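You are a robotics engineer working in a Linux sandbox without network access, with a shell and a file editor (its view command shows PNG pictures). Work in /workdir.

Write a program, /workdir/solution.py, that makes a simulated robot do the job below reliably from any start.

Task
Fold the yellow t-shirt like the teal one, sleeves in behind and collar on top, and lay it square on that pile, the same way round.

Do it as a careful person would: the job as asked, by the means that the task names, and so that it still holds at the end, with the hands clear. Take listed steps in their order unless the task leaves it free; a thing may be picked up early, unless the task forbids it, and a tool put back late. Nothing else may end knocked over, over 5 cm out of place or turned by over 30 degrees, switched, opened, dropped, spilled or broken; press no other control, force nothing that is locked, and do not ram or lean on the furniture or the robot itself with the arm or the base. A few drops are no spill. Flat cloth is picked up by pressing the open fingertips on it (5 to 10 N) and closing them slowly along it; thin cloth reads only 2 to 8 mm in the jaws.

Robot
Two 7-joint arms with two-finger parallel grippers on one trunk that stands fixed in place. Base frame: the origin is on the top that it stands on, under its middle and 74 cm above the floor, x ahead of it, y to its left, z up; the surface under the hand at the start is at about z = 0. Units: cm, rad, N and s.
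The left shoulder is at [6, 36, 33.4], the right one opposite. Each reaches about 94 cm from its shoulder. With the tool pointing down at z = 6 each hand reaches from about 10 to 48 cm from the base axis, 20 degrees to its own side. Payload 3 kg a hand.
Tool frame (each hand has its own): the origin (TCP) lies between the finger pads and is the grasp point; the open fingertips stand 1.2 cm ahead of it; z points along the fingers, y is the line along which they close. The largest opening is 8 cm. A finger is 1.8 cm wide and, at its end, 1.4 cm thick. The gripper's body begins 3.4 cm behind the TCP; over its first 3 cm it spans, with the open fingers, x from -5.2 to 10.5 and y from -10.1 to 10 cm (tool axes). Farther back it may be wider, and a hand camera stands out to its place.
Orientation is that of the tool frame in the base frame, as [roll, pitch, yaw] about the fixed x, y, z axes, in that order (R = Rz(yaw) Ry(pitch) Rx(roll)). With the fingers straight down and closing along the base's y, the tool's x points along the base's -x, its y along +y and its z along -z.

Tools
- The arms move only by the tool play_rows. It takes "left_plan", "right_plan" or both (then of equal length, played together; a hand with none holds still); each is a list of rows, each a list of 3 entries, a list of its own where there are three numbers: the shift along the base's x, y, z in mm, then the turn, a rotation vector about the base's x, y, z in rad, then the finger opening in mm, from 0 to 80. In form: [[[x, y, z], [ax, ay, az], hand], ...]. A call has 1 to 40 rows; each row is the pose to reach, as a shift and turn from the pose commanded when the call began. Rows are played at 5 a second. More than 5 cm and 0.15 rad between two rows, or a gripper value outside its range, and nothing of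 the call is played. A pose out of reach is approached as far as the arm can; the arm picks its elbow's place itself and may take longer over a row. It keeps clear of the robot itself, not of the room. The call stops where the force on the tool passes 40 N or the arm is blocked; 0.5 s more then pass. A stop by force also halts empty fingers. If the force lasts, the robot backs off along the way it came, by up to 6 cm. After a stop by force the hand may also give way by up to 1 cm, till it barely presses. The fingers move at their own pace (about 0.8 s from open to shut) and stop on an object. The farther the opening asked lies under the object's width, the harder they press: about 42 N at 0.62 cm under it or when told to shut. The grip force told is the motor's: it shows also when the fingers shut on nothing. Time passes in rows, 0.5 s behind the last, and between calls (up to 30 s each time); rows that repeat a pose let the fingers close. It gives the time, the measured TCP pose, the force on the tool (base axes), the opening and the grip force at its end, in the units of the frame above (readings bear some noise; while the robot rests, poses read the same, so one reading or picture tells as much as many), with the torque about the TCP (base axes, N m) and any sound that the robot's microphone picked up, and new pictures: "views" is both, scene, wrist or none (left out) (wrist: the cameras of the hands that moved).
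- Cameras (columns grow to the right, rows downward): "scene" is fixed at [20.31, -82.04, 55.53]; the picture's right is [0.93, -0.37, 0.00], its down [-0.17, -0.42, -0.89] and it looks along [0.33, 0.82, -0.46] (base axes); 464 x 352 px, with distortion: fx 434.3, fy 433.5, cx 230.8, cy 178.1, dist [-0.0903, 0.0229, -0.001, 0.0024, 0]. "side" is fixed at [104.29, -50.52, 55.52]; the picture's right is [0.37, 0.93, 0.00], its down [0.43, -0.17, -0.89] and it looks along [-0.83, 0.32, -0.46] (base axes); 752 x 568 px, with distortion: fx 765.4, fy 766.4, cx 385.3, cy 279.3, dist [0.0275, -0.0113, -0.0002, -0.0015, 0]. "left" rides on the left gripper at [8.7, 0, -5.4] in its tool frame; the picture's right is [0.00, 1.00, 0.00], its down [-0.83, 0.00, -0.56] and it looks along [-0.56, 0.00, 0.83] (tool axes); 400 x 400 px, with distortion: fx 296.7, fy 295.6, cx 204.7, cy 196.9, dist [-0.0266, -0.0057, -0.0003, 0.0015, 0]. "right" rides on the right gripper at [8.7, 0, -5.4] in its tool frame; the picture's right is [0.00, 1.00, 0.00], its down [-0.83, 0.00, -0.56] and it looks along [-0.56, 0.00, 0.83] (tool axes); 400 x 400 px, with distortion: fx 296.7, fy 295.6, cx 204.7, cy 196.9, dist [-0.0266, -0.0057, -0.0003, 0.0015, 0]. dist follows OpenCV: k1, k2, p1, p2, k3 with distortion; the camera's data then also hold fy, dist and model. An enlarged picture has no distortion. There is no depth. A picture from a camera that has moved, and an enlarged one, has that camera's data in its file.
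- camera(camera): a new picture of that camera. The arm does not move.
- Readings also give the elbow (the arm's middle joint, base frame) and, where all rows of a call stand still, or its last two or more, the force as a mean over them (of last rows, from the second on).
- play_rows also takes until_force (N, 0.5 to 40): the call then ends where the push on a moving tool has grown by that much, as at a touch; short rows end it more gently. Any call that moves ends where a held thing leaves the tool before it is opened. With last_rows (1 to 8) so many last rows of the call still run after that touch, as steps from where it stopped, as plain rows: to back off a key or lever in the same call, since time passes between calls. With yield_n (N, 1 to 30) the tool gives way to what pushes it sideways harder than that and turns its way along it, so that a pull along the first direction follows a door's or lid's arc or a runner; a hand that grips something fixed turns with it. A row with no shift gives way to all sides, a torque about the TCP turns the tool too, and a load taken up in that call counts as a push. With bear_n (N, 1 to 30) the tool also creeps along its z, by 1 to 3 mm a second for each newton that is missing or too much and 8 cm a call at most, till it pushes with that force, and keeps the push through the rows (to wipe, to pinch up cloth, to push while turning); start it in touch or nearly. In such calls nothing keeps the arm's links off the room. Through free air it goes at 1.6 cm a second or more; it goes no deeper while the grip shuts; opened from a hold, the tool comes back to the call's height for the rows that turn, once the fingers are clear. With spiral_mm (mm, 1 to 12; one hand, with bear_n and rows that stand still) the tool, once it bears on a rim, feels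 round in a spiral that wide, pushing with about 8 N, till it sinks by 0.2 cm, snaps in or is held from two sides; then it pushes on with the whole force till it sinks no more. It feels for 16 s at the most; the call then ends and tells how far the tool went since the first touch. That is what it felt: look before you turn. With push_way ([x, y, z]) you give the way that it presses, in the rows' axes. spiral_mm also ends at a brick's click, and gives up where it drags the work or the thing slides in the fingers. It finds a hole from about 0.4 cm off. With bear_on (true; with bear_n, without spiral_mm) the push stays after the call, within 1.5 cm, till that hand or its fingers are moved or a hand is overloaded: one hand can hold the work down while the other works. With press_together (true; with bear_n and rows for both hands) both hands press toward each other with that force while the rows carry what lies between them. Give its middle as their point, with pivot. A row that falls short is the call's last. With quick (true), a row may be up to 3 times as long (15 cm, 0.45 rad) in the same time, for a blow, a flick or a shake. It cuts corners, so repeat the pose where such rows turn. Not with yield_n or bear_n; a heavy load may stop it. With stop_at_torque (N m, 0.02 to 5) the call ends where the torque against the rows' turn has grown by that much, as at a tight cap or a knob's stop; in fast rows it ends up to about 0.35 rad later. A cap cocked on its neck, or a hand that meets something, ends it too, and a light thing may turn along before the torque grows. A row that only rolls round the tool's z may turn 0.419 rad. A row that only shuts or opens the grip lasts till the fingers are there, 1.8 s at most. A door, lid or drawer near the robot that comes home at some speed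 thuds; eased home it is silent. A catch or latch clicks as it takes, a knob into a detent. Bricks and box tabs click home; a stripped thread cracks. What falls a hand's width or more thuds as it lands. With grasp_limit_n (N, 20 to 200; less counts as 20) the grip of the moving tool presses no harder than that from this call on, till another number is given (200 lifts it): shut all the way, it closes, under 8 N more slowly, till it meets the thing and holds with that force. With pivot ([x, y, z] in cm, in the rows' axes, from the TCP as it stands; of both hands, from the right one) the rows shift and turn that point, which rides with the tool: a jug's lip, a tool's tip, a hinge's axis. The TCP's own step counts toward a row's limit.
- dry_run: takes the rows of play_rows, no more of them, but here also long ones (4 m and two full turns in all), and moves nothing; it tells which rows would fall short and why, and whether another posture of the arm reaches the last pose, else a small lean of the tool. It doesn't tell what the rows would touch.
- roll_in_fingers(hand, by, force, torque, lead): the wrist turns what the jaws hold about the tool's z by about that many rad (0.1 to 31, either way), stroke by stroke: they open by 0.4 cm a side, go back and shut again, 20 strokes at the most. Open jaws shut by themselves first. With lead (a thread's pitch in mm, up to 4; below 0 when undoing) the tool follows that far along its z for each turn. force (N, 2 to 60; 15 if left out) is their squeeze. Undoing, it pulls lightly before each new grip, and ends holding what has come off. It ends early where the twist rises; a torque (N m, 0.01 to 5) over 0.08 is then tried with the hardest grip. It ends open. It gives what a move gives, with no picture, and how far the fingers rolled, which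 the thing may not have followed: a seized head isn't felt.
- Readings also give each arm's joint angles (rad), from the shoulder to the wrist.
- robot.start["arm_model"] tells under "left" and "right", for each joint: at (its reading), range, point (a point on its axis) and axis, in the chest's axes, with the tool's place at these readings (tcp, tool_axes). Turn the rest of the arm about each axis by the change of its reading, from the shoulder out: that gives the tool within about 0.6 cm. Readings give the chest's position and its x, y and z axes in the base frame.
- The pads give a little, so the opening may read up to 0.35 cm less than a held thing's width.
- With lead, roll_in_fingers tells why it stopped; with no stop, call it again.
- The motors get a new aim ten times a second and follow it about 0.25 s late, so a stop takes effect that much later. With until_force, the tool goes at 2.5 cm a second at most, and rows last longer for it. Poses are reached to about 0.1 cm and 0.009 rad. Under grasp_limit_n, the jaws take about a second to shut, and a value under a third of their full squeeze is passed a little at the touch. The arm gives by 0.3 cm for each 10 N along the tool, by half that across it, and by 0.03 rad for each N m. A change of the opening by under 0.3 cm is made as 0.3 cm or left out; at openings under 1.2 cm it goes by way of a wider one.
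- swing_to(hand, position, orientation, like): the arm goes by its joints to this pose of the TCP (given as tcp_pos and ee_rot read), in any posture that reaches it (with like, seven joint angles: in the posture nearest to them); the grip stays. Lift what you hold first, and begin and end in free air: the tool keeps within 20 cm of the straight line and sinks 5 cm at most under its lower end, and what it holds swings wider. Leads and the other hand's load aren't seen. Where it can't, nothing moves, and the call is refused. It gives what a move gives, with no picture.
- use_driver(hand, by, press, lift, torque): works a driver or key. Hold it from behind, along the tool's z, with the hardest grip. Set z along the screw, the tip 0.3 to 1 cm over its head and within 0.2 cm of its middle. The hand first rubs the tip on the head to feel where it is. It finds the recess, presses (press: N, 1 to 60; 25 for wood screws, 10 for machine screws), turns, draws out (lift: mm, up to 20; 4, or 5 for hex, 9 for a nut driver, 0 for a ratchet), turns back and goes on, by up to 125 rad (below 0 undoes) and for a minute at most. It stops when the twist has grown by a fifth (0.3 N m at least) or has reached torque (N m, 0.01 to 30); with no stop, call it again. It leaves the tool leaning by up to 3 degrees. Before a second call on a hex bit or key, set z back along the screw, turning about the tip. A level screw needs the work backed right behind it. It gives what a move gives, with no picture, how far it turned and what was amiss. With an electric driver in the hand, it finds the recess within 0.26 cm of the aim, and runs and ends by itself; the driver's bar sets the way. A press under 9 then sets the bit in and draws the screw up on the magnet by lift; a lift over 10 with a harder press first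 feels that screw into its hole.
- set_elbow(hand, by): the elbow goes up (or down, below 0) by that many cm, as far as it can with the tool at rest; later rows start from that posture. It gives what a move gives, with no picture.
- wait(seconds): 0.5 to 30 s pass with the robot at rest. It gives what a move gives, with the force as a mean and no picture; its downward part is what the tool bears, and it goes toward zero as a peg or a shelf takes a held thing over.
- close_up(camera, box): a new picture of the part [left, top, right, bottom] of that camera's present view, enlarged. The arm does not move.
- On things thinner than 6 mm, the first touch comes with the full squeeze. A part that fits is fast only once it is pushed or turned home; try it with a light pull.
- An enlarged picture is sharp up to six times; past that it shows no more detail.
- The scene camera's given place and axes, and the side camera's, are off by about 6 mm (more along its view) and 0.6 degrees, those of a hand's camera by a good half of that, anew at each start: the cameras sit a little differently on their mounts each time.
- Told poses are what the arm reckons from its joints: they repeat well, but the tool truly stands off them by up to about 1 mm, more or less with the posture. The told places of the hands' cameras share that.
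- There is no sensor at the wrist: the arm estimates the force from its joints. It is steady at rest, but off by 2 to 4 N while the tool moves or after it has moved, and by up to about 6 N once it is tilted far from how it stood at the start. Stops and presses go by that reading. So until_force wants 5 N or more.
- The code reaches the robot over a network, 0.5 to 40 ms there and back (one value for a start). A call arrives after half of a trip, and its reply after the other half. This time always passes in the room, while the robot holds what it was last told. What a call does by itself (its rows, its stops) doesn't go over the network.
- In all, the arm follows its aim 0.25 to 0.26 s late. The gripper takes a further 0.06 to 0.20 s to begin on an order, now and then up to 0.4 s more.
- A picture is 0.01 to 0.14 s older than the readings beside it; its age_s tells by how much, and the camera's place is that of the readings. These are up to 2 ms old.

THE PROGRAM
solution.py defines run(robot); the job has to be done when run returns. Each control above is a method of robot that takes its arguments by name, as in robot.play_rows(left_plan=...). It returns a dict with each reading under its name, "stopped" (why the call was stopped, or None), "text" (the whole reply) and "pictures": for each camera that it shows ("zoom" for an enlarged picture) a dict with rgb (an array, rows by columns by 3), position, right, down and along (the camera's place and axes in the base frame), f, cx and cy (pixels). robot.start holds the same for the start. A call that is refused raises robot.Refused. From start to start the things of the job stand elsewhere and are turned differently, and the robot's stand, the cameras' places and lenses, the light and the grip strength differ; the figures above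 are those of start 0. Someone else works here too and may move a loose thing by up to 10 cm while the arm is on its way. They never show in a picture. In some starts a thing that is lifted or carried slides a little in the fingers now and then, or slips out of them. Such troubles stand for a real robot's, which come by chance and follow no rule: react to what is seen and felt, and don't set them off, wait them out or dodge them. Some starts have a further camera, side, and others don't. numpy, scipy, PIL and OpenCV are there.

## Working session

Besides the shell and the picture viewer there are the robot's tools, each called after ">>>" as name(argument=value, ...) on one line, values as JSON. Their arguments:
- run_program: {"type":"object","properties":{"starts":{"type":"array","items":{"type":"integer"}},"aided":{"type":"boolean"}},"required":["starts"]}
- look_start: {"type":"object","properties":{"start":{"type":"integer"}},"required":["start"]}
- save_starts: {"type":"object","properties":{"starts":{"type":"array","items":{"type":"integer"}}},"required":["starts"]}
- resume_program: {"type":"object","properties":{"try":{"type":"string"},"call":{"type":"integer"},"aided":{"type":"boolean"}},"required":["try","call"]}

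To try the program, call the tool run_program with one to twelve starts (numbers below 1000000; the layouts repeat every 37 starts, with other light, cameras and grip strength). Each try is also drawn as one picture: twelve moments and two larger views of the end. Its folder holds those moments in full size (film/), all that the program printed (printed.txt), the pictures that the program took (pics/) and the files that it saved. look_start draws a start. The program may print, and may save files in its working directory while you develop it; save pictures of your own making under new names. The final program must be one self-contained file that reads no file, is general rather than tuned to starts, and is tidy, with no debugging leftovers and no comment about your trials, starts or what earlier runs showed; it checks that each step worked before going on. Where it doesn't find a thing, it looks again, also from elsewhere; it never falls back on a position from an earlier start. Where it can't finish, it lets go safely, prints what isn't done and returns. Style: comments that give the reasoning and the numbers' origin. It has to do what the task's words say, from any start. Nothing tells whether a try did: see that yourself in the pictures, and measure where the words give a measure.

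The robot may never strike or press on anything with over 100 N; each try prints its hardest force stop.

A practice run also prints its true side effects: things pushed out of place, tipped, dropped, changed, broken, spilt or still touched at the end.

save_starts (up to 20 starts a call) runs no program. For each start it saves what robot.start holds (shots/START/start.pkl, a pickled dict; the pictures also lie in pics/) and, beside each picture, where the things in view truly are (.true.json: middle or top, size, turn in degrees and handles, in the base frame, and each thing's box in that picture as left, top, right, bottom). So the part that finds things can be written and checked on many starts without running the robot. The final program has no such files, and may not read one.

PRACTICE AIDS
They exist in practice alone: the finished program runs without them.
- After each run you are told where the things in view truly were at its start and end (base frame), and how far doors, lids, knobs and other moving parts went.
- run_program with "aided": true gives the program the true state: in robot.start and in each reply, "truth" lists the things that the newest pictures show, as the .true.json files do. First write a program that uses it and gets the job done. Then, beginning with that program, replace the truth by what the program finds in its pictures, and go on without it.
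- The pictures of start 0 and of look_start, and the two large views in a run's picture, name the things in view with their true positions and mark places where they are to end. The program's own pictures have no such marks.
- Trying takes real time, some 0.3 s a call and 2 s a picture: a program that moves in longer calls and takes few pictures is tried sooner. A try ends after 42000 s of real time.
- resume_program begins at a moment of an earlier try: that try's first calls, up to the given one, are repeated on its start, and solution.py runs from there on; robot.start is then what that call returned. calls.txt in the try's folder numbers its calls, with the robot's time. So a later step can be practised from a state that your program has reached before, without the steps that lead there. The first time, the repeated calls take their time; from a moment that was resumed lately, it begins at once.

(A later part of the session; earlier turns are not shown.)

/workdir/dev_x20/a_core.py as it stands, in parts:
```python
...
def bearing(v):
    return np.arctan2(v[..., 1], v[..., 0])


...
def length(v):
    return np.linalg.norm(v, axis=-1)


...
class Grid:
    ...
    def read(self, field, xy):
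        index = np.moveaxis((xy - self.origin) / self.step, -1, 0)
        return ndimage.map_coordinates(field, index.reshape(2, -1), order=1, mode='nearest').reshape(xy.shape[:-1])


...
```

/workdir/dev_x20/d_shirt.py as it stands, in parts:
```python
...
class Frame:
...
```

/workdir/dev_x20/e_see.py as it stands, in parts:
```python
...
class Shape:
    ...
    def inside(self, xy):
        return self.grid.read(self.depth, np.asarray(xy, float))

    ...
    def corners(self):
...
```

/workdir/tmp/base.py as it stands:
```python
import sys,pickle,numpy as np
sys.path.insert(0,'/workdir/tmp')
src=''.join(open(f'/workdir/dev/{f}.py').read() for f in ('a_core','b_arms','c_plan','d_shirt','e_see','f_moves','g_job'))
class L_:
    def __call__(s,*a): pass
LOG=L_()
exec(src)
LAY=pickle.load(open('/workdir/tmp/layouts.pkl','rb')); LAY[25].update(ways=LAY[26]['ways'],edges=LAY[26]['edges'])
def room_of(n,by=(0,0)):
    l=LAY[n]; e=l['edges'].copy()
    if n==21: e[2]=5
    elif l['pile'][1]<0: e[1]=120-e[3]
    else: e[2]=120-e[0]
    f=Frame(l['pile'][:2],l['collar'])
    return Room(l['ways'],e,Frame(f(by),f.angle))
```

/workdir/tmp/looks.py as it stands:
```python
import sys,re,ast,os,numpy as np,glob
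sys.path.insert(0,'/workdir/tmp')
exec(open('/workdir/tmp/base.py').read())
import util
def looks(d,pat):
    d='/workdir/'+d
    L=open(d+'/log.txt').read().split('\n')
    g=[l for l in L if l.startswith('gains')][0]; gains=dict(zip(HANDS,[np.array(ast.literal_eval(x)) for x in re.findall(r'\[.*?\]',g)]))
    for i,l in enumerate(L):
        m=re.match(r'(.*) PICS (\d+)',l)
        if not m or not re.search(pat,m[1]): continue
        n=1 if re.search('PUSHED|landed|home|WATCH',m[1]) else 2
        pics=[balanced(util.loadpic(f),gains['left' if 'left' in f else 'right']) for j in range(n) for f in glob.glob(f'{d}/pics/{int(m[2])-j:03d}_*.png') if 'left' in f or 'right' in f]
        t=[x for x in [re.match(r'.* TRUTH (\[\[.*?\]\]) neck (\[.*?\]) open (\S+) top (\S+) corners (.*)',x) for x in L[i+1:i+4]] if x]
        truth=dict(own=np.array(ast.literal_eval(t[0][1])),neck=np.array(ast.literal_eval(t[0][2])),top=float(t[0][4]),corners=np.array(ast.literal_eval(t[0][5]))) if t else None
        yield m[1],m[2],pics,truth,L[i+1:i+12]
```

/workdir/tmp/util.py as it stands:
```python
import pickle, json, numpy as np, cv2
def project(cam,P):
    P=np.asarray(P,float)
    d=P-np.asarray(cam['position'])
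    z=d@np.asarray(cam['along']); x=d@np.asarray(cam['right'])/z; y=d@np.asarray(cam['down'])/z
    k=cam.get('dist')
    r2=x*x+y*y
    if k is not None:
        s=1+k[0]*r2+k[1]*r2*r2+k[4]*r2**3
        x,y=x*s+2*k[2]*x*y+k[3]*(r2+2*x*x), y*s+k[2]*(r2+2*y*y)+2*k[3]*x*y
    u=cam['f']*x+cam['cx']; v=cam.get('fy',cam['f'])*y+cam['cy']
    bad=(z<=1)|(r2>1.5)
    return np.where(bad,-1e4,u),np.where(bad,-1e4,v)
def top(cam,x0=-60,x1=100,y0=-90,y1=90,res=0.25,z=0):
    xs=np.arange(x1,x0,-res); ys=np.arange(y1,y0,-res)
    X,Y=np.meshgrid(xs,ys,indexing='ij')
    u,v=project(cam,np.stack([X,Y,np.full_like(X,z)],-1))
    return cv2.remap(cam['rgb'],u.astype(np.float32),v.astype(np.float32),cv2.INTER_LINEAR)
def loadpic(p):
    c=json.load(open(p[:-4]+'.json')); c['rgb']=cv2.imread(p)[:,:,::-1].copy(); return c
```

```bash
cd /workdir && cat > tmp/t131.py <<'E'
exec(open('/workdir/tmp/looks.py').read())
for d in sys.argv[1:]:
    try:
        for tag,n,pics,truth,after in looks(d,'LOOK open'):
            if truth is None or len(pics)<2: continue
            shape=Shape(pics,truth['corners'][:,:2].mean(0),0.5)
            if shape.area<480: continue
            cs=shape.corners()
            for a,b in itertools.permutations(cs,2):
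                frame = Frame(b.apex, bearing(a.apex - b.apex) + np.pi / 2)
                if 26.5 < length(a.apex - b.apex) < 35 and all(frame.axes[1] @ sum(c.edges) > 0.7 and abs(c.edges @ frame.axes[0]).max() > 0.85 for c in (a, b)):
                    old=max(a.flaw,b.flaw)<0.8 and length(a.apex-b.apex)>27.5 and min(abs(c.edges @ frame.axes[0]).max() for c in (a,b))>0.92
                    e=[length(truth['own'][:2,:2]-c.apex).min() for c in (a,b)]
                    print(d[5:],n,'OLD' if old else 'new','flaws %.2f %.2f'%(a.flaw,b.flaw),'len %.1f'%length(a.apex-b.apex),'par %.2f'%min(abs(c.edges @ frame.axes[0]).max() for c in (a,b)),'err %.1f %.1f'%tuple(e),'in',np.round([shape.inside(c.apex+1.3*sum(c.edges)) for c in (a,b)],1),'area',round(shape.area),flush=True)
    except Exception as e: print(d,'ERR',e)
E
ls -d runs/02[789]_* runs/03[012]_* > tmp/rl.txt; (OMP_NUM_THREADS=1 python tmp/t131.py $(head -36 tmp/rl.txt) > tmp/o1.txt &  OMP_NUM_THREADS=1 python tmp/t131.py $(tail -36 tmp/rl.txt) > tmp/o2.txt; wait); cat tmp/o1.txt tmp/o2.txt | grep -c OLD;  cat tmp/o1.txt tmp/o2.txt | grep -v OLD; cat tmp/o1.txt tmp/o2.txt | grep OLD | awk '$12>2.5||$13>2.5'
```

```text
153
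027_start41 037 new flaws 0.93 0.62 len 34.6 par 0.98 err 1.9 15.7 in [1.2 1.1] area 954
027_start41 055 new flaws 1.68 0.91 len 28.8 par 0.88 err 26.6 4.5 in [0.3 0.5] area 1284
027_start41 457 new flaws 1.04 0.64 len 26.8 par 0.98 err 11.0 16.1 in [0.8 0.7] area 572
027_start41 491 new flaws 0.50 0.34 len 30.8 par 0.88 err 32.4 3.9 in [1.  1.3] area 862
027_start41 507 new flaws 0.82 0.34 len 33.3 par 0.98 err 30.6 5.3 in [0.4 1.4] area 1108
027_start41 524 new flaws 0.92 0.45 len 32.4 par 0.93 err 33.6 4.5 in [1.  1.4] area 1045
027_start41 549 new flaws 0.73 0.92 len 32.2 par 0.97 err 12.9 4.8 in [0.9 1.2] area 911
027_start43 080 new flaws 0.33 2.38 len 30.8 par 0.87 err 1.0 31.1 in [1.1 1.5] area 1027
027_start43 080 new flaws 1.69 0.32 len 30.2 par 0.91 err 30.8 0.6 in [1.2 1.3] area 1027
027_start47 052 new flaws 0.72 1.37 len 32.4 par 0.96 err 15.5 0.9 in [1.2 1.2] area 940
027_start47 091 new flaws 0.63 1.21 len 30.9 par 1.00 err 34.5 38.4 in [ 0.5 -0.2] area 1186
027_start47 323 new flaws 2.80 0.46 len 30.6 par 0.96 err 2.8 11.2 in [1.3 1.2] area 855
027_start50 050 new flaws 0.59 1.50 len 33.6 par 0.98 err 14.1 1.0 in [1.  1.2] area 943
027_start50 318 new flaws 1.04 2.08 len 31.0 par 0.94 err 15.5 33.4 in [1.1 1.2] area 551
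027_start50 343 new flaws 0.35 1.30 len 33.6 par 0.95 err 0.2 33.5 in [1.2 1.3] area 1164
027_start50 343 new flaws 1.71 0.36 len 34.8 par 0.96 err 34.6 0.5 in [0.5 1.2] area 1164
027_start51 036 new flaws 1.64 0.64 len 34.6 par 0.97 err 0.7 15.5 in [1.4 0.9] area 869
027_start51 451 new flaws 0.61 1.57 len 32.1 par 1.00 err 2.4 32.7 in [1.4 1.5] area 698
027_start51 451 new flaws 1.43 0.61 len 28.6 par 1.00 err 1.2 2.4 in [1.3 1.4] area 698
027_start54 037 new flaws 1.22 0.73 len 34.0 par 0.96 err 1.0 15.9 in [1.1 1. ] area 934
027_start54 056 new flaws 0.18 2.01 len 27.5 par 0.88 err 0.3 27.8 in [1.3 0.3] area 1341
027_start54 056 new flaws 1.52 0.38 len 27.1 par 0.90 err 27.2 0.3 in [1.  1.1] area 1341
027_start55 038 new flaws 1.65 0.71 len 34.7 par 0.97 err 0.9 16.1 in [1.3 1.1] area 945
027_start55 617 new flaws 0.73 0.35 len 26.7 par 1.00 err 1.2 0.3 in [1.5 1.2] area 1225
027_start55 617 new flaws 1.80 0.73 len 32.1 par 0.97 err 33.3 1.2 in [-0.1  1.5] area 1225
027_start55 642 new flaws 1.55 0.68 len 34.6 par 0.98 err 0.9 14.9 in [1.4 1. ] area 974
027_start55 660 new flaws 1.57 0.36 len 33.5 par 0.99 err 33.9 0.5 in [0.4 1.1] area 1352
027_start56 037 new flaws 2.47 0.71 len 32.4 par 0.98 err 7.0 16.2 in [0.1 1.1] area 806
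027_start56 056 new flaws 2.12 0.33 len 34.8 par 0.98 err 34.8 1.1 in [-0.3  1.3] area 1265
027_start56 075 new flaws 1.66 0.34 len 28.9 par 0.85 err 28.7 0.7 in [0.6 1.2] area 1348
027_start56 516 new flaws 0.25 1.05 len 34.1 par 0.94 err 0.3 33.9 in [1.3 0.5] area 940
027_start56 516 new flaws 0.99 0.25 len 32.1 par 1.00 err 1.4 0.3 in [0.9 1.3] area 940
027_start56 526 new flaws 0.90 0.25 len 27.5 par 1.00 err 1.3 0.3 in [1.  1.4] area 831
027_start56 551 new flaws 0.64 1.23 len 30.7 par 1.00 err 0.3 2.1 in [ 1.1 -0.1] area 830
027_start56 551 new flaws 1.23 1.93 len 33.4 par 0.97 err 2.1 33.5 in [-0.1  0.7] area 830
027_start57 038 new flaws 0.70 1.86 len 33.9 par 0.97 err 8.4 27.8 in [ 0.9 -0.1] area 682
027_start57 139 new flaws 0.63 1.88 len 33.5 par 0.97 err 12.5 2.0 in [0.9 1.5] area 926
027_start57 157 new flaws 0.30 1.43 len 28.9 par 0.89 err 0.8 29.4 in [1.2 0.4] area 1309
027_start59 038 new flaws 1.52 0.64 len 34.4 par 0.97 err 0.3 15.6 in [1.2 1.2] area 951
027_start60 051 new flaws 0.59 1.84 len 33.5 par 0.97 err 13.9 1.6 in [1.  1.3] area 934
027_start60 069 new flaws 2.29 0.40 len 31.3 par 0.92 err 31.5 1.9 in [-0.7  1. ] area 1274
027_start60 088 new flaws 1.86 0.29 len 31.3 par 0.92 err 30.6 1.6 in [-0.4  1.3] area 1349
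027_start60 132 new flaws 1.54 0.65 len 34.8 par 0.97 err 0.7 15.0 in [1.3 1. ] area 996
027_start60 152 new flaws 1.15 0.25 len 31.0 par 0.86 err 31.7 2.0 in [-0.   1.2] area 1303
027_start60 196 new flaws 0.65 1.14 len 31.6 par 0.97 err 13.2 3.0 in [0.9 1.2] area 903
027_start60 216 new flaws 0.43 1.97 len 29.6 par 0.90 err 1.1 28.6 in [ 1.1 -0.2] area 1347
027_start60 216 new flaws 1.31 0.32 len 33.3 par 0.99 err 34.2 1.3 in [0.4 1.2] area 1347
027_start60 490 new flaws 0.67 1.90 len 32.9 par 0.96 err 12.4 3.3 in [1.  1.2] area 901
027_start67 038 new flaws 1.64 0.63 len 34.2 par 0.97 err 1.2 17.1 in [1.  1.1] area 960
027_start67 440 new flaws 1.71 0.87 len 31.9 par 0.99 err 29.0 4.9 in [0.9 0.3] area 745
027_start67 465 new flaws 0.62 1.87 len 30.8 par 0.97 err 16.2 0.5 in [1.  1.6] area 940
runs/028_start41 ERR list index out of range
runs/028_start43 ERR list index out of range
runs/028_start47 ERR list index out of range
runs/028_start50 ERR list index out of range
runs/028_start51 ERR list index out of range
runs/028_start54 ERR list index out of range
runs/028_start55 ERR list index out of range
runs/028_start56 ERR list index out of range
runs/028_start57 ERR list index out of range
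runs/028_start59 ERR list index out of range
runs/028_start60 ERR list index out of range
runs/028_start67 ERR list index out of range
029_start48 058 new flaws 0.92 0.30 len 33.4 par 0.85 err 33.1 0.9 in [0.9 1.2] area 1421
029_start53 051 new flaws 0.33 1.88 len 30.8 par 0.95 err 0.3 31.1 in [1.1 1.7] area 1062
029_start53 051 new flaws 1.95 0.37 len 31.1 par 0.93 err 31.2 0.6 in [1.4 1.1] area 1062
029_start53 070 new flaws 0.44 0.99 len 33.5 par 0.93 err 0.7 32.9 in [0.9 0.8] area 1423
029_start53 070 new flaws 2.12 0.34 len 30.3 par 0.91 err 30.4 0.3 in [-0.4  1.2] area 1423
029_start53 214 new flaws 0.48 1.30 len 33.3 par 0.99 err 2.2 33.4 in [1.3 1.1] area 775
029_start61 037 new flaws 0.35 2.58 len 29.5 par 0.98 err 0.7 29.1 in [1.1 1.6] area 1038
029_start61 037 new flaws 2.05 0.39 len 31.0 par 0.93 err 31.0 0.5 in [1.6 1.1] area 1038
029_start61 057 new flaws 0.47 1.38 len 29.3 par 0.86 err 1.3 28.0 in [0.7 0.5] area 1421
029_start61 057 new flaws 1.34 0.57 len 32.3 par 0.86 err 30.3 3.1 in [0.8 0.5] area 1421
029_start62 040 new flaws 0.60 0.87 len 31.7 par 0.99 err 12.8 11.6 in [1.  0.8] area 849
029_start62 040 new flaws 1.35 0.60 len 26.5 par 0.93 err 31.2 12.8 in [0.8 1. ] area 849
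029_start62 070 new flaws 0.41 0.82 len 30.5 par 1.00 err 1.2 3.7 in [1.3 0.7] area 1106
029_start62 089 new flaws 0.81 0.50 len 30.1 par 0.95 err 28.9 1.3 in [1.3 1.3] area 1270
029_start62 223 new flaws 3.17 0.41 len 33.9 par 0.93 err 33.2 0.7 in [-2.8  1.1] area 729
029_start64 036 new flaws 1.84 0.91 len 34.6 par 0.97 err 0.6 17.3 in [1.2 0.7] area 956
029_start64 055 new flaws 1.87 0.42 len 31.8 par 0.92 err 31.4 0.9 in [-0.2  1. ] area 1339
029_start71 103 new flaws 1.69 1.20 len 27.2 par 0.98 err 27.4 4.4 in [1.5 0.6] area 710
029_start71 128 new flaws 0.28 1.15 len 33.9 par 0.96 err 0.3 33.6 in [1.1 1.1] area 1134
029_start71 128 new flaws 1.47 0.43 len 32.3 par 0.94 err 32.2 0.9 in [1.2 0.9] area 1134
029_start71 145 new flaws 0.27 0.99 len 34.4 par 0.96 err 0.4 34.2 in [1.4 1. ] area 1412
029_start74 037 new flaws 1.83 0.59 len 34.6 par 0.97 err 0.7 16.4 in [1.1 1.2] area 908
029_start74 056 new flaws 0.22 1.57 len 26.6 par 0.90 err 0.9 27.0 in [1.3 1.2] area 1308
029_start74 056 new flaws 0.22 2.13 len 33.5 par 0.99 err 0.9 33.8 in [ 1.3 -0.6] area 1308
029_start74 056 new flaws 1.01 0.22 len 27.7 par 1.00 err 1.6 0.9 in [0.5 1.3] area 1308
029_start75 051 new flaws 0.55 1.49 len 32.2 par 0.96 err 14.4 1.6 in [1.2 1.3] area 941
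029_start75 088 new flaws 1.46 0.40 len 30.3 par 0.95 err 30.9 0.7 in [0.2 1.1] area 1336
029_start75 215 new flaws 0.96 0.28 len 33.9 par 0.93 err 33.8 1.4 in [0.6 1.4] area 900
029_start78 071 new flaws 0.36 0.88 len 30.5 par 0.86 err 0.9 31.0 in [1.2 1.1] area 925
029_start78 090 new flaws 0.43 0.78 len 27.5 par 0.95 err 2.4 25.1 in [1.1 1.3] area 1202
029_start78 118 new flaws 0.46 2.15 len 31.5 par 0.95 err 1.4 31.6 in [0.8 1.5] area 1030
029_start78 118 new flaws 2.09 0.27 len 29.5 par 0.90 err 29.6 0.9 in [1.7 1.2] area 1030
029_start78 136 new flaws 0.60 1.26 len 32.6 par 0.88 err 1.6 31.1 in [0.7 0.5] area 1383
029_start78 136 new flaws 1.24 0.51 len 31.5 par 0.88 err 31.7 1.7 in [1.  0.7] area 1383
029_start83 037 new flaws 2.28 0.35 len 31.5 par 0.98 err 31.6 0.3 in [1.4 1.1] area 1038
029_start84 050 new flaws 0.61 1.28 len 33.4 par 0.97 err 21.7 2.0 in [0.9 1.1] area 992
029_start84 166 new flaws 0.33 1.29 len 27.0 par 0.99 err 0.9 27.1 in [1.2 1. ] area 1036
029_start84 166 new flaws 1.68 0.74 len 33.4 par 0.99 err 31.7 3.0 in [0.1 0.5] area 1036
029_start84 185 new flaws 0.93 0.40 len 30.5 par 0.92 err 28.5 2.7 in [1.7 0.9] area 1320
029_start84 235 new flaws 0.83 0.52 len 31.1 par 0.94 err 5.2 12.9 in [1.2 1. ] area 957
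029_start84 261 new flaws 0.39 0.64 len 32.1 par 0.89 err 1.1 32.1 in [1.  0.9] area 1391
029_start84 261 new flaws 2.12 0.50 len 34.2 par 1.00 err 33.9 1.1 in [-0.4  0.9] area 1391
029_start92 096 new flaws 0.31 2.05 len 29.2 par 0.88 err 0.3 29.4 in [1.2 1.4] area 956
029_start92 096 new flaws 1.87 0.25 len 27.0 par 0.92 err 27.5 0.5 in [1.2 1.3] area 956
029_start92 114 new flaws 0.28 0.87 len 31.5 par 0.88 err 0.4 31.4 in [1.3 0.8] area 1394
030_start222 036 new flaws 1.17 0.63 len 35.0 par 0.96 err 0.5 18.2 in [1.  1.1] area 1015
030_start222 054 new flaws 0.28 1.62 len 26.9 par 0.91 err 0.2 27.0 in [1.2 1.3] area 1361
030_start222 054 new flaws 1.77 0.47 len 32.1 par 0.94 err 31.8 0.8 in [-0.2  0.9] area 1361
030_start222 235 new flaws 0.25 1.92 len 27.5 par 0.97 err 0.1 27.5 in [1.4 1.4] area 1030
030_start222 235 new flaws 1.76 0.21 len 33.0 par 0.96 err 33.0 0.0 in [1.3 1.3] area 1030
030_start222 297 new flaws 0.24 1.65 len 33.4 par 0.95 err 0.5 33.6 in [1.2 1.2] area 1110
030_start222 297 new flaws 1.23 0.30 len 33.6 par 0.96 err 33.3 0.3 in [1.1 1.2] area 1110
030_start223 051 new flaws 0.65 1.36 len 32.8 par 0.96 err 15.5 0.9 in [1.  1.3] area 975
030_start223 070 new flaws 0.24 0.64 len 31.6 par 0.89 err 0.6 32.0 in [1.2 0.9] area 1394
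030_start225 054 new flaws 0.65 0.67 len 30.4 par 0.85 err 28.7 2.4 in [1.3 1.2] area 1323
030_start227 050 new flaws 0.62 1.04 len 32.8 par 0.97 err 18.2 2.5 in [1.1 1.2] area 950
030_start227 086 new flaws 0.68 1.05 len 30.4 par 0.94 err 3.9 26.9 in [1.1 0.4] area 1304
030_start227 106 new flaws 1.97 0.50 len 30.5 par 0.94 err 30.6 1.2 in [-0.3  1.1] area 1295
030_start227 225 new flaws 0.53 1.04 len 31.0 par 1.00 err 3.5 5.2 in [0.9 0.3] area 886
030_start227 225 new flaws 1.04 2.01 len 31.4 par 0.99 err 5.2 29.7 in [0.3 0.9] area 886
030_start227 250 new flaws 0.46 0.41 len 29.6 par 0.90 err 31.0 3.3 in [1.1 1.3] area 865
030_start229 054 new flaws 1.03 0.49 len 28.2 par 0.87 err 28.3 0.8 in [1.  0.9] area 1368
030_start234 036 new flaws 1.81 0.77 len 34.0 par 0.96 err 0.2 17.8 in [1.2 1.1] area 969
030_start235 051 new flaws 0.55 1.51 len 32.8 par 0.97 err 15.0 0.8 in [1.  1.3] area 926
030_start235 073 new flaws 0.83 0.96 len 29.1 par 0.99 err 37.6 37.5 in [0.7 0.3] area 1238
030_start235 095 new flaws 0.24 1.10 len 33.5 par 0.96 err 0.8 33.7 in [1.3 0.3] area 1320
030_start235 095 new flaws 1.99 0.35 len 29.6 par 0.90 err 29.8 0.6 in [0.  1.2] area 1320
030_start235 122 new flaws 0.51 1.68 len 32.4 par 0.96 err 7.3 0.6 in [1.2 1.4] area 830
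030_start235 164 new flaws 0.60 2.10 len 32.8 par 0.98 err 13.0 1.5 in [1.3 1.5] area 892
030_start235 179 new flaws 0.23 2.02 len 27.7 par 0.87 err 0.7 27.2 in [1.3 0.1] area 1317
030_start235 197 new flaws 1.42 0.58 len 29.2 par 0.87 err 28.1 1.6 in [0.9 0.9] area 1330
030_start235 222 new flaws 0.68 1.88 len 32.2 par 0.97 err 14.2 0.6 in [1.2 1.5] area 940
030_start235 237 new flaws 0.20 1.94 len 34.4 par 0.98 err 0.6 34.0 in [ 1.4 -0.6] area 1338
030_start242 054 new flaws 1.94 0.41 len 31.0 par 0.93 err 31.4 0.6 in [-0.5  1.2] area 1238
030_start242 074 new flaws 0.35 1.37 len 32.4 par 0.92 err 0.6 32.8 in [ 1.2 -0. ] area 1359
030_start242 074 new flaws 1.71 0.36 len 29.6 par 0.89 err 30.2 1.1 in [0.2 1.3] area 1359
030_start242 217 new flaws 0.75 1.32 len 34.3 par 0.98 err 30.3 39.6 in [0.8 1. ] area 978
030_start242 242 new flaws 0.55 1.10 len 28.9 par 0.97 err 6.8 31.8 in [1.4 0.8] area 842
030_start242 242 new flaws 1.01 0.55 len 30.7 par 1.00 err 7.1 6.8 in [0.7 1.4] area 842
030_start242 267 new flaws 0.39 0.65 len 28.9 par 0.90 err 5.8 31.1 in [1.3 1.1] area 836
030_start243 039 new flaws 2.38 0.30 len 32.4 par 0.97 err 33.0 0.7 in [0.6 1.3] area 1017
030_start243 059 new flaws 0.27 0.85 len 31.3 par 0.86 err 2.8 28.5 in [1.2 0.6] area 1329
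030_start243 193 new flaws 0.81 0.50 len 29.1 par 1.00 err 1.6 0.4 in [1.  1.3] area 700
030_start243 222 new flaws 1.32 0.77 len 33.9 par 0.97 err 0.4 14.2 in [1.1 0.9] area 982
030_start243 500 new flaws 0.55 1.66 len 33.5 par 0.99 err 4.1 1.0 in [1.2 1.4] area 825
030_start250 036 new flaws 1.57 0.58 len 34.2 par 0.98 err 0.7 14.0 in [1.4 1. ] area 932
030_start250 054 new flaws 0.32 0.53 len 30.9 par 0.87 err 0.9 31.6 in [1.3 1. ] area 1302
030_start256 051 new flaws 0.75 1.96 len 34.1 par 0.97 err 14.4 0.4 in [0.8 0.9] area 924
030_start256 096 new flaws 1.44 0.74 len 32.1 par 0.96 err 2.1 11.2 in [1.4 1.1] area 894
030_start256 132 new flaws 1.21 0.26 len 33.1 par 0.86 err 33.1 0.3 in [0.6 1.4] area 1422
030_start256 263 new flaws 0.42 2.04 len 31.8 par 0.94 err 7.9 3.0 in [0.9 1.2] area 802
030_start256 307 new flaws 1.89 0.32 len 32.4 par 0.98 err 0.3 4.1 in [1.6 1.3] area 843
030_start256 322 new flaws 0.29 2.93 len 29.2 par 0.99 err 0.0 29.2 in [1.2 2.1] area 1025
030_start256 322 new flaws 1.43 0.29 len 33.3 par 0.94 err 33.2 0.3 in [0.5 1.2] area 1025
030_start256 322 new flaws 2.93 1.97 len 29.8 par 0.94 err 29.2 38.6 in [2.1 0. ] area 1025
031_start260 055 new flaws 1.40 0.52 len 33.9 par 0.97 err 0.8 17.3 in [1.3 1.1] area 1003
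031_start261 052 new flaws 2.29 0.39 len 29.9 par 0.97 err 29.9 0.1 in [1.4 1.3] area 968
031_start261 127 new flaws 1.46 0.58 len 34.5 par 0.98 err 3.2 5.2 in [0.6 0.9] area 824
031_start261 216 new flaws 0.36 1.96 len 29.2 par 0.88 err 0.7 29.1 in [1.1 0.9] area 1024
031_start261 216 new flaws 1.31 0.40 len 31.7 par 0.94 err 32.2 0.4 in [1.1 1.3] area 1024
031_start264 049 new flaws 0.56 1.98 len 32.9 par 0.98 err 23.1 2.3 in [1.  1.4] area 921
031_start264 107 new flaws 0.26 1.02 len 29.7 par 1.00 err 0.7 4.8 in [1.2 0.3] area 1313
031_start264 107 new flaws 1.02 0.76 len 32.5 par 0.95 err 4.8 30.0 in [0.3 0.9] area 1313
031_start264 107 new flaws 1.91 0.26 len 29.7 par 0.93 err 29.5 0.7 in [-0.5  1.2] area 1313
031_start264 134 new flaws 1.51 0.47 len 34.2 par 0.98 err 1.4 14.0 in [1.2 1.2] area 929
031_start264 168 new flaws 0.83 0.79 len 29.7 par 0.99 err 1.5 3.6 in [0.9 0.3] area 1291
031_start264 168 new flaws 1.55 0.83 len 31.4 par 0.95 err 30.0 1.5 in [0.3 0.9] area 1291
031_start264 194 new flaws 0.37 2.00 len 33.6 par 0.99 err 4.7 1.7 in [1.3 1.2] area 782
031_start264 264 new flaws 1.89 0.29 len 27.6 par 0.96 err 27.5 0.3 in [1.3 1.4] area 1007
031_start264 284 new flaws 1.61 0.31 len 32.5 par 0.96 err 32.0 0.7 in [0.4 1.1] area 1367
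031_start264 302 new flaws 0.99 0.32 len 33.1 par 0.92 err 32.4 0.7 in [1.2 1.2] area 1436
031_start265 050 new flaws 0.63 1.73 len 32.8 par 0.97 err 22.5 1.6 in [1.2 1.2] area 986
031_start265 186 new flaws 0.54 0.89 len 30.3 par 1.00 err 0.4 0.8 in [1.2 1. ] area 892
031_start265 212 new flaws 0.91 1.28 len 30.5 par 1.00 err 1.1 0.7 in [1.1 1.3] area 861
031_start265 237 new flaws 0.54 2.08 len 34.1 par 0.98 err 4.7 0.9 in [0.9 1.3] area 820
031_start267 051 new flaws 0.75 1.51 len 32.0 par 0.96 err 14.5 2.2 in [1.  1.2] area 899
031_start267 081 new flaws 1.40 0.75 len 29.7 par 0.96 err 4.2 15.4 in [1.  0.9] area 890
031_start267 117 new flaws 1.07 0.32 len 34.9 par 1.00 err 35.5 3.0 in [0.6 1.4] area 1303
031_start267 143 new flaws 1.99 0.57 len 33.3 par 0.94 err 0.6 13.1 in [0.8 1.1] area 881
031_start269 049 new flaws 0.26 1.85 len 32.2 par 0.95 err 0.6 32.4 in [1.3 1.1] area 1077
031_start269 049 new flaws 2.07 0.32 len 31.5 par 0.94 err 31.8 1.0 in [1.4 1.3] area 1077
031_start269 069 new flaws 1.91 0.24 len 30.9 par 0.86 err 31.1 0.6 in [-0.4  1.4] area 1409
031_start272 050 new flaws 1.77 0.48 len 31.7 par 0.97 err 31.9 0.3 in [0.4 1.4] area 984
031_start272 080 new flaws 0.84 0.53 len 31.2 par 0.89 err 1.7 12.0 in [1.3 1.2] area 894
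031_start272 107 new flaws 2.08 0.93 len 33.3 par 0.89 err 1.8 14.8 in [1.4 0.9] area 872
031_start272 134 new flaws 1.38 0.42 len 34.3 par 0.95 err 34.5 0.9 in [0.2 1.3] area 1177
031_start272 160 new flaws 0.36 0.71 len 26.7 par 0.99 err 0.7 26.3 in [1.3 1.1] area 953
031_start272 160 new flaws 1.40 0.38 len 32.7 par 0.94 err 32.6 0.9 in [1.1 1.4] area 953
031_start272 179 new flaws 0.26 2.47 len 28.7 par 0.90 err 1.0 29.3 in [ 1.4 -0. ] area 1361
031_start275 051 new flaws 0.62 1.56 len 34.2 par 0.98 err 15.0 1.2 in [1.  1.4] area 972
031_start275 069 new flaws 1.79 0.58 len 31.6 par 0.95 err 32.0 1.8 in [-0.4  0.9] area 1319
031_start280 082 new flaws 0.98 1.15 len 31.7 par 1.00 err 3.7 33.8 in [0.6 1.3] area 837
031_start280 097 new flaws 0.96 1.02 len 33.0 par 1.00 err 3.8 35.1 in [0.6 0.7] area 844
031_start280 124 new flaws 0.27 1.57 len 33.6 par 0.95 err 0.9 33.9 in [1.2 1.3] area 1117
031_start280 124 new flaws 1.80 0.20 len 33.4 par 0.96 err 33.3 1.0 in [0.6 1.3] area 1117
031_start280 142 new flaws 0.46 0.80 len 33.1 par 0.98 err 2.9 30.4 in [1.1 1.1] area 1374
031_start280 142 new flaws 1.42 0.50 len 31.7 par 0.88 err 30.4 1.5 in [0.5 1. ] area 1374
031_start280 160 new flaws 0.29 0.82 len 33.8 par 0.93 err 0.2 33.8 in [1.3 1.1] area 1404
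031_start282 053 new flaws 0.40 2.28 len 29.2 par 0.93 err 0.2 29.3 in [1.2 1.4] area 1011
031_start282 053 new flaws 1.88 0.39 len 29.8 par 0.92 err 29.9 0.4 in [1.7 1.1] area 1011
031_start282 081 new flaws 2.09 0.56 len 33.1 par 0.97 err 1.4 13.0 in [1.  1.1] area 863
031_start282 099 new flaws 1.60 0.37 len 31.0 par 0.93 err 31.1 0.8 in [0.  1.2] area 1333
031_start282 213 new flaws 0.43 0.91 len 33.7 par 0.95 err 1.6 32.4 in [1.2 0.5] area 951
031_start282 238 new flaws 2.10 0.46 len 33.1 par 0.98 err 0.7 5.5 in [1.2 1. ] area 796
031_start293 052 new flaws 0.27 1.73 len 32.1 par 0.95 err 0.8 32.8 in [1.2 0.9] area 1064
031_start293 052 new flaws 2.01 0.31 len 30.6 par 0.86 err 31.2 0.7 in [1.6 1.3] area 1064
031_start293 072 new flaws 0.33 0.84 len 34.5 par 0.94 err 0.8 34.2 in [1.2 1.1] area 1408
031_start293 072 new flaws 1.41 0.36 len 35.0 par 0.99 err 35.5 0.8 in [0.1 1.3] area 1408
031_start293 252 new flaws 0.67 2.19 len 32.6 par 0.96 err 12.4 1.0 in [0.9 1.7] area 868
031_start293 276 new flaws 0.36 1.29 len 33.7 par 0.95 err 0.6 34.2 in [1.1 1.3] area 1116
031_start293 276 new flaws 1.31 0.41 len 32.4 par 0.94 err 32.8 0.6 in [1.  1.1] area 1116
031_start309 051 new flaws 0.44 1.56 len 32.5 par 0.97 err 0.5 32.7 in [1.  1.4] area 1059
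031_start309 051 new flaws 1.99 0.37 len 30.3 par 0.88 err 30.6 0.4 in [1.8 1.2] area 1059
031_start309 074 new flaws 1.13 0.42 len 33.7 par 0.91 err 33.5 0.9 in [0.8 0.9] area 1425
032_start335 052 new flaws 1.97 0.41 len 30.3 par 0.95 err 30.5 0.3 in [1.4 1.2] area 984
032_start335 075 new flaws 0.83 0.26 len 33.5 par 0.92 err 33.8 0.5 in [1.3 1.4] area 1358
032_start337 066 new flaws 0.28 1.77 len 30.1 par 0.97 err 0.3 29.9 in [1.3 1.4] area 1049
032_start337 066 new flaws 1.68 0.30 len 33.3 par 0.96 err 33.6 0.3 in [1.2 1.3] area 1049
032_start338 052 new flaws 0.57 1.80 len 34.2 par 0.97 err 15.3 0.8 in [1.1 1.3] area 1000
032_start338 115 new flaws 1.90 0.27 len 27.5 par 0.97 err 27.4 0.2 in [1.5 1.4] area 1012
032_start338 133 new flaws 0.36 0.95 len 33.7 par 0.93 err 0.5 33.6 in [1.  1.2] area 1366
032_start344 036 new flaws 0.60 0.98 len 32.7 par 0.95 err 17.6 1.2 in [1.1 1.3] area 941
032_start344 055 new flaws 1.42 0.33 len 33.2 par 0.99 err 33.1 0.2 in [0.1 1.1] area 1265
032_start344 075 new flaws 0.25 1.16 len 33.3 par 0.93 err 1.1 34.4 in [1.3 0.9] area 1438
032_start346 051 new flaws 1.32 0.38 len 32.5 par 0.95 err 32.8 0.6 in [1.2 1. ] area 1049
032_start346 071 new flaws 0.22 1.87 len 34.9 par 0.99 err 0.7 34.6 in [ 1.4 -0.1] area 1460
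032_start346 071 new flaws 0.85 0.37 len 34.6 par 0.94 err 34.2 0.8 in [1.3 1. ] area 1460
032_start348 036 new flaws 0.39 2.37 len 29.6 par 0.97 err 0.3 29.5 in [1.  1.3] area 1032
032_start348 036 new flaws 2.69 0.28 len 29.5 par 0.96 err 29.9 0.4 in [1.3 1.2] area 1032
032_start348 059 new flaws 0.15 1.09 len 33.5 par 0.91 err 0.5 33.8 in [1.3 1.1] area 1435
032_start348 059 new flaws 1.33 0.33 len 32.7 par 0.86 err 32.9 1.0 in [0.9 1.1] area 1435
032_start351 037 new flaws 0.36 2.05 len 33.2 par 0.97 err 0.1 33.2 in [1.2 1. ] area 1085
032_start351 058 new flaws 1.06 0.32 len 33.9 par 0.89 err 33.8 0.0 in [0.8 1.3] area 1440
032_start351 404 new flaws 0.72 1.27 len 28.0 par 1.00 err 0.8 2.0 in [0.6 1.4] area 692
032_start352 036 new flaws 0.39 1.99 len 30.5 par 0.93 err 0.8 29.9 in [1.2 1.5] area 1057
032_start352 036 new flaws 2.20 0.32 len 32.1 par 0.95 err 31.6 0.7 in [1.5 1.2] area 1057
032_start352 060 new flaws 0.52 1.76 len 33.8 par 0.97 err 1.9 33.0 in [0.6 0.3] area 1440
032_start354 036 new flaws 2.03 0.37 len 29.1 par 0.94 err 29.4 1.2 in [1.7 1.2] area 974
032_start354 057 new flaws 0.50 1.02 len 32.7 par 0.86 err 1.6 31.9 in [1.  0.7] area 1409
032_start354 459 new flaws 0.41 0.93 len 32.9 par 0.86 err 2.0 33.3 in [1.4 0.7] area 863
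032_start354 459 new flaws 0.80 0.41 len 28.2 par 1.00 err 1.8 2.0 in [1.1 1.4] area 863
032_start355 035 new flaws 0.29 1.64 len 29.0 par 0.92 err 0.4 29.3 in [1.3 0. ] area 974
032_start355 035 new flaws 1.80 0.48 len 30.8 par 0.95 err 31.6 1.1 in [1.7 0.9] area 974
032_start355 057 new flaws 0.51 1.76 len 31.6 par 0.94 err 0.7 31.3 in [1.3 0.4] area 1262
032_start355 057 new flaws 1.45 0.22 len 29.5 par 0.93 err 27.8 1.7 in [0.3 1.4] area 1262
032_start355 077 new flaws 0.73 0.91 len 30.5 par 0.85 err 0.7 30.2 in [1.5 0.9] area 1257
032_start355 105 new flaws 1.31 0.68 len 33.1 par 0.96 err 0.8 12.2 in [1.2 1.2] area 922
032_start355 120 new flaws 1.43 0.74 len 33.2 par 0.96 err 1.0 11.8 in [1.4 1. ] area 860
032_start355 125 new flaws 1.29 0.66 len 33.2 par 0.96 err 0.7 11.5 in [1.2 1.1] area 865
032_start355 151 new flaws 1.37 0.58 len 34.5 par 0.97 err 1.1 14.1 in [1.1 1.2] area 961
032_start355 171 new flaws 0.93 1.49 len 29.7 par 1.00 err 36.3 37.2 in [0.9 0.2] area 1153
032_start355 171 new flaws 1.11 0.31 len 28.4 par 0.99 err 0.9 1.0 in [0.7 1.2] area 1153
032_start355 198 new flaws 1.12 0.30 len 33.7 par 0.98 err 1.5 4.5 in [1.1 1.4] area 843
032_start360 035 new flaws 1.36 0.74 len 33.9 par 0.97 err 0.8 17.1 in [1.1 0.9] area 923
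032_start360 053 new flaws 1.61 0.38 len 29.5 par 0.88 err 29.2 0.6 in [0.5 1.1] area 1299
032_start360 073 new flaws 0.25 1.47 len 28.1 par 0.86 err 0.2 28.0 in [1.2 1.2] area 1373
032_start360 073 new flaws 0.25 2.16 len 34.3 par 0.99 err 0.2 34.2 in [ 1.2 -0.7] area 1373
032_start360 073 new flaws 1.92 0.31 len 31.1 par 0.91 err 30.3 1.1 in [-0.3  1.2] area 1373
032_start369 036 new flaws 1.50 0.75 len 34.3 par 0.97 err 0.9 16.9 in [1.2 1.2] area 966
032_start369 054 new flaws 1.07 0.31 len 29.6 par 0.99 err 1.4 1.8 in [0.1 1.2] area 1203
032_start369 054 new flaws 1.90 1.07 len 29.3 par 0.92 err 28.2 1.4 in [-0.2  0.1] area 1203
032_start369 082 new flaws 1.71 0.79 len 34.7 par 0.96 err 2.1 12.4 in [1.1 1.1] area 891
032_start369 099 new flaws 1.61 0.84 len 31.8 par 0.97 err 40.9 38.1 in [0.5 0.2] area 1326
032_start369 099 new flaws 2.05 0.32 len 31.1 par 0.92 err 31.1 0.5 in [-0.5  1.3] area 1326
027_start41 491 OLD flaws 0.34 0.79 len 32.1 par 1.00 err 3.9 5.3 in [1.3 0.9] area 862
027_start41 507 OLD flaws 0.34 0.24 len 31.5 par 1.00 err 5.3 4.0 in [1.4 1.3] area 1108
027_start41 524 OLD flaws 0.45 0.29 len 32.0 par 1.00 err 4.5 5.3 in [1.4 1.4] area 1045
027_start47 110 OLD flaws 0.38 0.63 len 32.1 par 0.96 err 0.8 32.3 in [1.2 1.2] area 1366
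027_start55 598 OLD flaws 0.53 0.31 len 34.7 par 0.97 err 34.9 0.3 in [1.1 1.3] area 913
029_start48 222 OLD flaws 0.77 0.68 len 33.2 par 0.94 err 0.9 19.0 in [1.  1.1] area 843
029_start61 057 OLD flaws 0.57 0.47 len 32.0 par 1.00 err 3.1 1.3 in [0.5 0.7] area 1421
029_start62 070 OLD flaws 0.70 0.41 len 31.7 par 0.94 err 30.6 1.2 in [0.9 1.3] area 1106
029_start75 069 OLD flaws 0.51 0.35 len 27.9 par 1.00 err 3.2 1.0 in [0.8 1.2] area 1193
029_start75 088 OLD flaws 0.53 0.47 len 34.1 par 0.95 err 1.5 34.1 in [1.4 1.3] area 1336
029_start84 097 OLD flaws 0.59 0.76 len 33.3 par 0.96 err 21.8 1.5 in [0.9 1.1] area 1017
029_start84 166 OLD flaws 0.74 0.33 len 30.2 par 1.00 err 3.0 0.9 in [0.5 1.2] area 1036
029_start84 185 OLD flaws 0.40 0.64 len 29.4 par 1.00 err 2.7 3.9 in [0.9 0.6] area 1320
029_start84 185 OLD flaws 0.64 0.44 len 34.4 par 0.94 err 3.9 31.7 in [0.6 1.2] area 1320
029_start92 114 OLD flaws 0.76 0.25 len 33.5 par 0.93 err 33.2 0.8 in [1.3 1.3] area 1394
030_start223 231 OLD flaws 0.70 0.45 len 34.6 par 0.96 err 34.2 0.8 in [0.8 0.8] area 1421
030_start223 249 OLD flaws 0.76 0.22 len 33.7 par 0.94 err 34.6 1.5 in [1.1 1.5] area 1406
030_start227 086 OLD flaws 0.44 0.68 len 28.5 par 0.99 err 0.6 3.9 in [1.  1.1] area 1304
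030_start227 250 OLD flaws 0.41 0.71 len 31.1 par 1.00 err 3.3 3.2 in [1.3 1.1] area 865
030_start227 275 OLD flaws 0.47 0.57 len 33.6 par 0.99 err 7.8 1.7 in [1.2 1.1] area 846
030_start235 179 OLD flaws 0.56 0.23 len 31.7 par 0.99 err 3.3 0.7 in [0.7 1.3] area 1317
030_start242 267 OLD flaws 0.72 0.39 len 31.2 par 0.99 err 6.0 5.8 in [0.9 1.3] area 836
030_start243 059 OLD flaws 0.34 0.27 len 30.9 par 1.00 err 2.2 2.8 in [1.2 1.2] area 1329
030_start256 069 OLD flaws 0.44 0.41 len 31.6 par 0.98 err 1.4 3.0 in [1.  1.2] area 1337
030_start256 279 OLD flaws 0.38 0.66 len 29.0 par 0.99 err 0.7 3.0 in [1.1 0.9] area 1173
031_start264 284 OLD flaws 0.27 0.78 len 34.6 par 0.97 err 1.3 34.1 in [1.2 1.2] area 1367
031_start264 302 OLD flaws 0.38 0.78 len 34.3 par 0.94 err 1.4 34.7 in [1.1 1. ] area 1436
031_start267 117 OLD flaws 0.32 0.30 len 29.4 par 1.00 err 3.0 2.1 in [1.4 1.3] area 1303
031_start272 179 OLD flaws 0.26 0.66 len 34.9 par 0.97 err 1.0 35.6 in [1.4 1.1] area 1361
031_start272 179 OLD flaws 0.72 0.32 len 34.2 par 0.96 err 34.8 0.6 in [1.2 1.2] area 1361
031_start280 142 OLD flaws 0.50 0.46 len 31.1 par 1.00 err 1.5 2.9 in [1.  1.1] area 1374
032_start351 346 OLD flaws 0.53 0.58 len 33.7 par 0.98 err 38.3 34.0 in [1.4 1.2] area 1027
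032_start351 346 OLD flaws 0.58 0.40 len 33.5 par 0.95 err 34.0 0.6 in [1.2 1.1] area 1027
032_start351 404 OLD flaws 0.75 0.72 len 33.9 par 0.96 err 33.1 0.8 in [1.  0.6] area 692
032_start355 077 OLD flaws 0.72 0.39 len 33.8 par 0.96 err 34.4 0.6 in [1.1 1.3] area 1257
```

```bash
cd /workdir; cat tmp/o1.txt tmp/o2.txt | grep OLD | awk '$12<=2.5&&$13<=2.5{print $8,$10}' | sort -n | tail -12 | tr '\n' '|'; echo; cat tmp/o1.txt tmp/o2.txt | grep OLD | awk '$12<=2.5&&$13<=2.5{print $10}' | sort -n | head -12 | tr '\n' '|'; cat tmp/ed.py; cat tmp/mock.py | head -70
```

```text
32.3 1.00|32.3 1.00|32.4 1.00|32.4 1.00|32.4 1.00|32.5 1.00|32.5 1.00|32.5 1.00|32.6 1.00|32.6 1.00|32.8 1.00|32.8 1.00|
0.99|0.99|1.00|1.00|1.00|1.00|1.00|1.00|1.00|1.00|1.00|1.00|import sys
def rep(f,*pairs):
    p=f'/workdir/dev/{f}.py'; s=open(p).read()
    for a,b in zip(pairs[::2],pairs[1::2]):
        assert s.count(a)==1,(f,s.count(a),a[:80])
        s=s.replace(a,b)
    open(p,'w').write(s)
def between(f,a,b,new):
    p=f'/workdir/dev/{f}.py'; s=open(p).read()
    assert s.count(a)==1,(f,s.count(a),a[:80])
    i=s.index(a); j=s.index(b,i+1) if b else len(s)
    open(p,'w').write(s[:i]+new+s[j:])
import sys,os,pickle,time,numpy as np,cv2
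from scipy.spatial.transform import Rotation as R
sys.path.insert(0,'/workdir')
L=pickle.load(open('/workdir/tmp/layouts.pkl','rb')); L[25].update(ways=L[26]['ways'],edges=L[26]['edges'])
class Refused(Exception): pass
class Mock:
    Refused=Refused; mock=True
    def __init__(s,n,sol):
        s.sol=sol; d=pickle.load(open(f'/workdir/shots/{n%37}/start.pkl','rb')); s.l=L[n%37]; s.t=0
        s.e=s.l['edges'].copy()
        if n%37==21: s.e[2]=5
        elif s.l['pile'][1]<0: s.e[1]=120-s.e[3]
        else: s.e[2]=120-s.e[0]
        s.p={h:np.array(d[h+'_tcp_pos']) for h in('left','right')}; s.r={h:R.from_euler('xyz',d[h+'_ee_rot']) for h in s.p}; s.w={h:8.0 for h in s.p}
        s.poly=np.array(s.l['heap']['corners'])[:,:2]; s.start=d
    def pic(s,h):
        M=s.r[h].as_matrix(); c=dict(position=s.p[h]+M@[8.7,0,-5.4],right=M@[0,1,0],down=M@[-.829,0,-.56],along=M@[-.56,0,.829],f=296.7,cx=200,cy=200)
        v,u=np.indices((400,400)); d=c['along']+((u-c['cx'])/c['f'])[...,None]*c['right']+((v-c['cy'])/c['f'])[...,None]*c['down']
        P=(c['position']+d*(-c['position'][2]/np.minimum(d[...,2:],-1e-3)))[...,:2]
        im=np.zeros((400,400,3),np.uint8); im[:]=(120,100,80); im[(P@s.l['ways'].T<s.e).all(-1)]=(90,120,95)
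        def fill(poly,z,col):
            Q=(c['position']+d*((z-c['position'][2])/np.minimum(d[...,2:],-1e-3)))[...,:2]
            m=np.zeros((1600,1600),np.uint8); cv2.fillPoly(m,[np.int32(np.round((np.array(poly)+80)*10))],1)
            q=((Q+80)*10).astype(np.float32); im[cv2.remap(m,q[...,0],q[...,1],cv2.INTER_NEAREST)>0]=col
        fill(s.sol.Frame(s.l['pile'],s.l['collar'])(s.sol.PILE_OUTLINE),4,(40,120,125)); fill(s.poly,0.3,(190,160,50))
        return dict(c,rgb=im)
    def reply(s,cams=()):
        o=dict(time_s=s.t,stopped=None,text='',pictures={h:s.pic(h) for h in cams})
        for h in s.p: o.update({h+'_tcp_pos':s.p[h].round(2).tolist(),h+'_ee_rot':s.r[h].as_euler('xyz').tolist(),h+'_width':s.w[h],h+'_force':[0,0,0],h+'_elbow':[0,0,0]})
        return o
    def dry_run(s,**k):
        assert all(len(v)<=40 for v in k.values()); return dict(text='every row is in reach')
    def camera(s,camera): return s.reply([camera])
    def wait(s,seconds): s.t+=seconds; return s.reply()
    def swing_to(s,hand,position,orientation,like): s.p[hand]=np.array(position); s.r[hand]=R.from_euler('xyz',orientation); s.t+=2; return s.reply()
    def play_rows(s,views=None,**k):
        hs=[h for h in s.p if h+'_plan' in k]
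        for h in hs:
            rows=k[h+'_plan']; assert 1<=len(rows)<=40
            last=(np.zeros(3),R.identity())
            for a,b,g in rows:
                a=np.array(a)/10; b=R.from_rotvec(b); assert 0<=g<=80
                assert np.linalg.norm(a-last[0])<=5 and (b*last[1].inv()).magnitude()<=0.15,('row',a-last[0],(b*last[1].inv()).magnitude())
                last=(a,b)
            s.p[h]=s.p[h]+a; s.r[h]=b*s.r[h]; s.w[h]=max(g/10,0.4)
            if 'bear_n' in k: s.p[h][2]-=0.3
        s.t+=len(rows)*0.2+0.5+(2.5 if 'bear_n' in k else 0)
        return s.reply(hs if views in('wrist','both') else ())
def go(n):
    d=f'/workdir/tmp/mock/x_start{n}'; os.makedirs(d,exist_ok=True); os.chdir(d)
    if os.path.exists('log.txt'): os.remove('log.txt')
    sys.modules.pop('solution',None); import solution
    m=Mock(n,solution); t=time.time(); solution.run(m); print(n,'sim',round(m.t),'cpu',round(time.time()-t,1))
if __name__=='__main__':
    for n in sys.argv[1:]: go(int(n))
```

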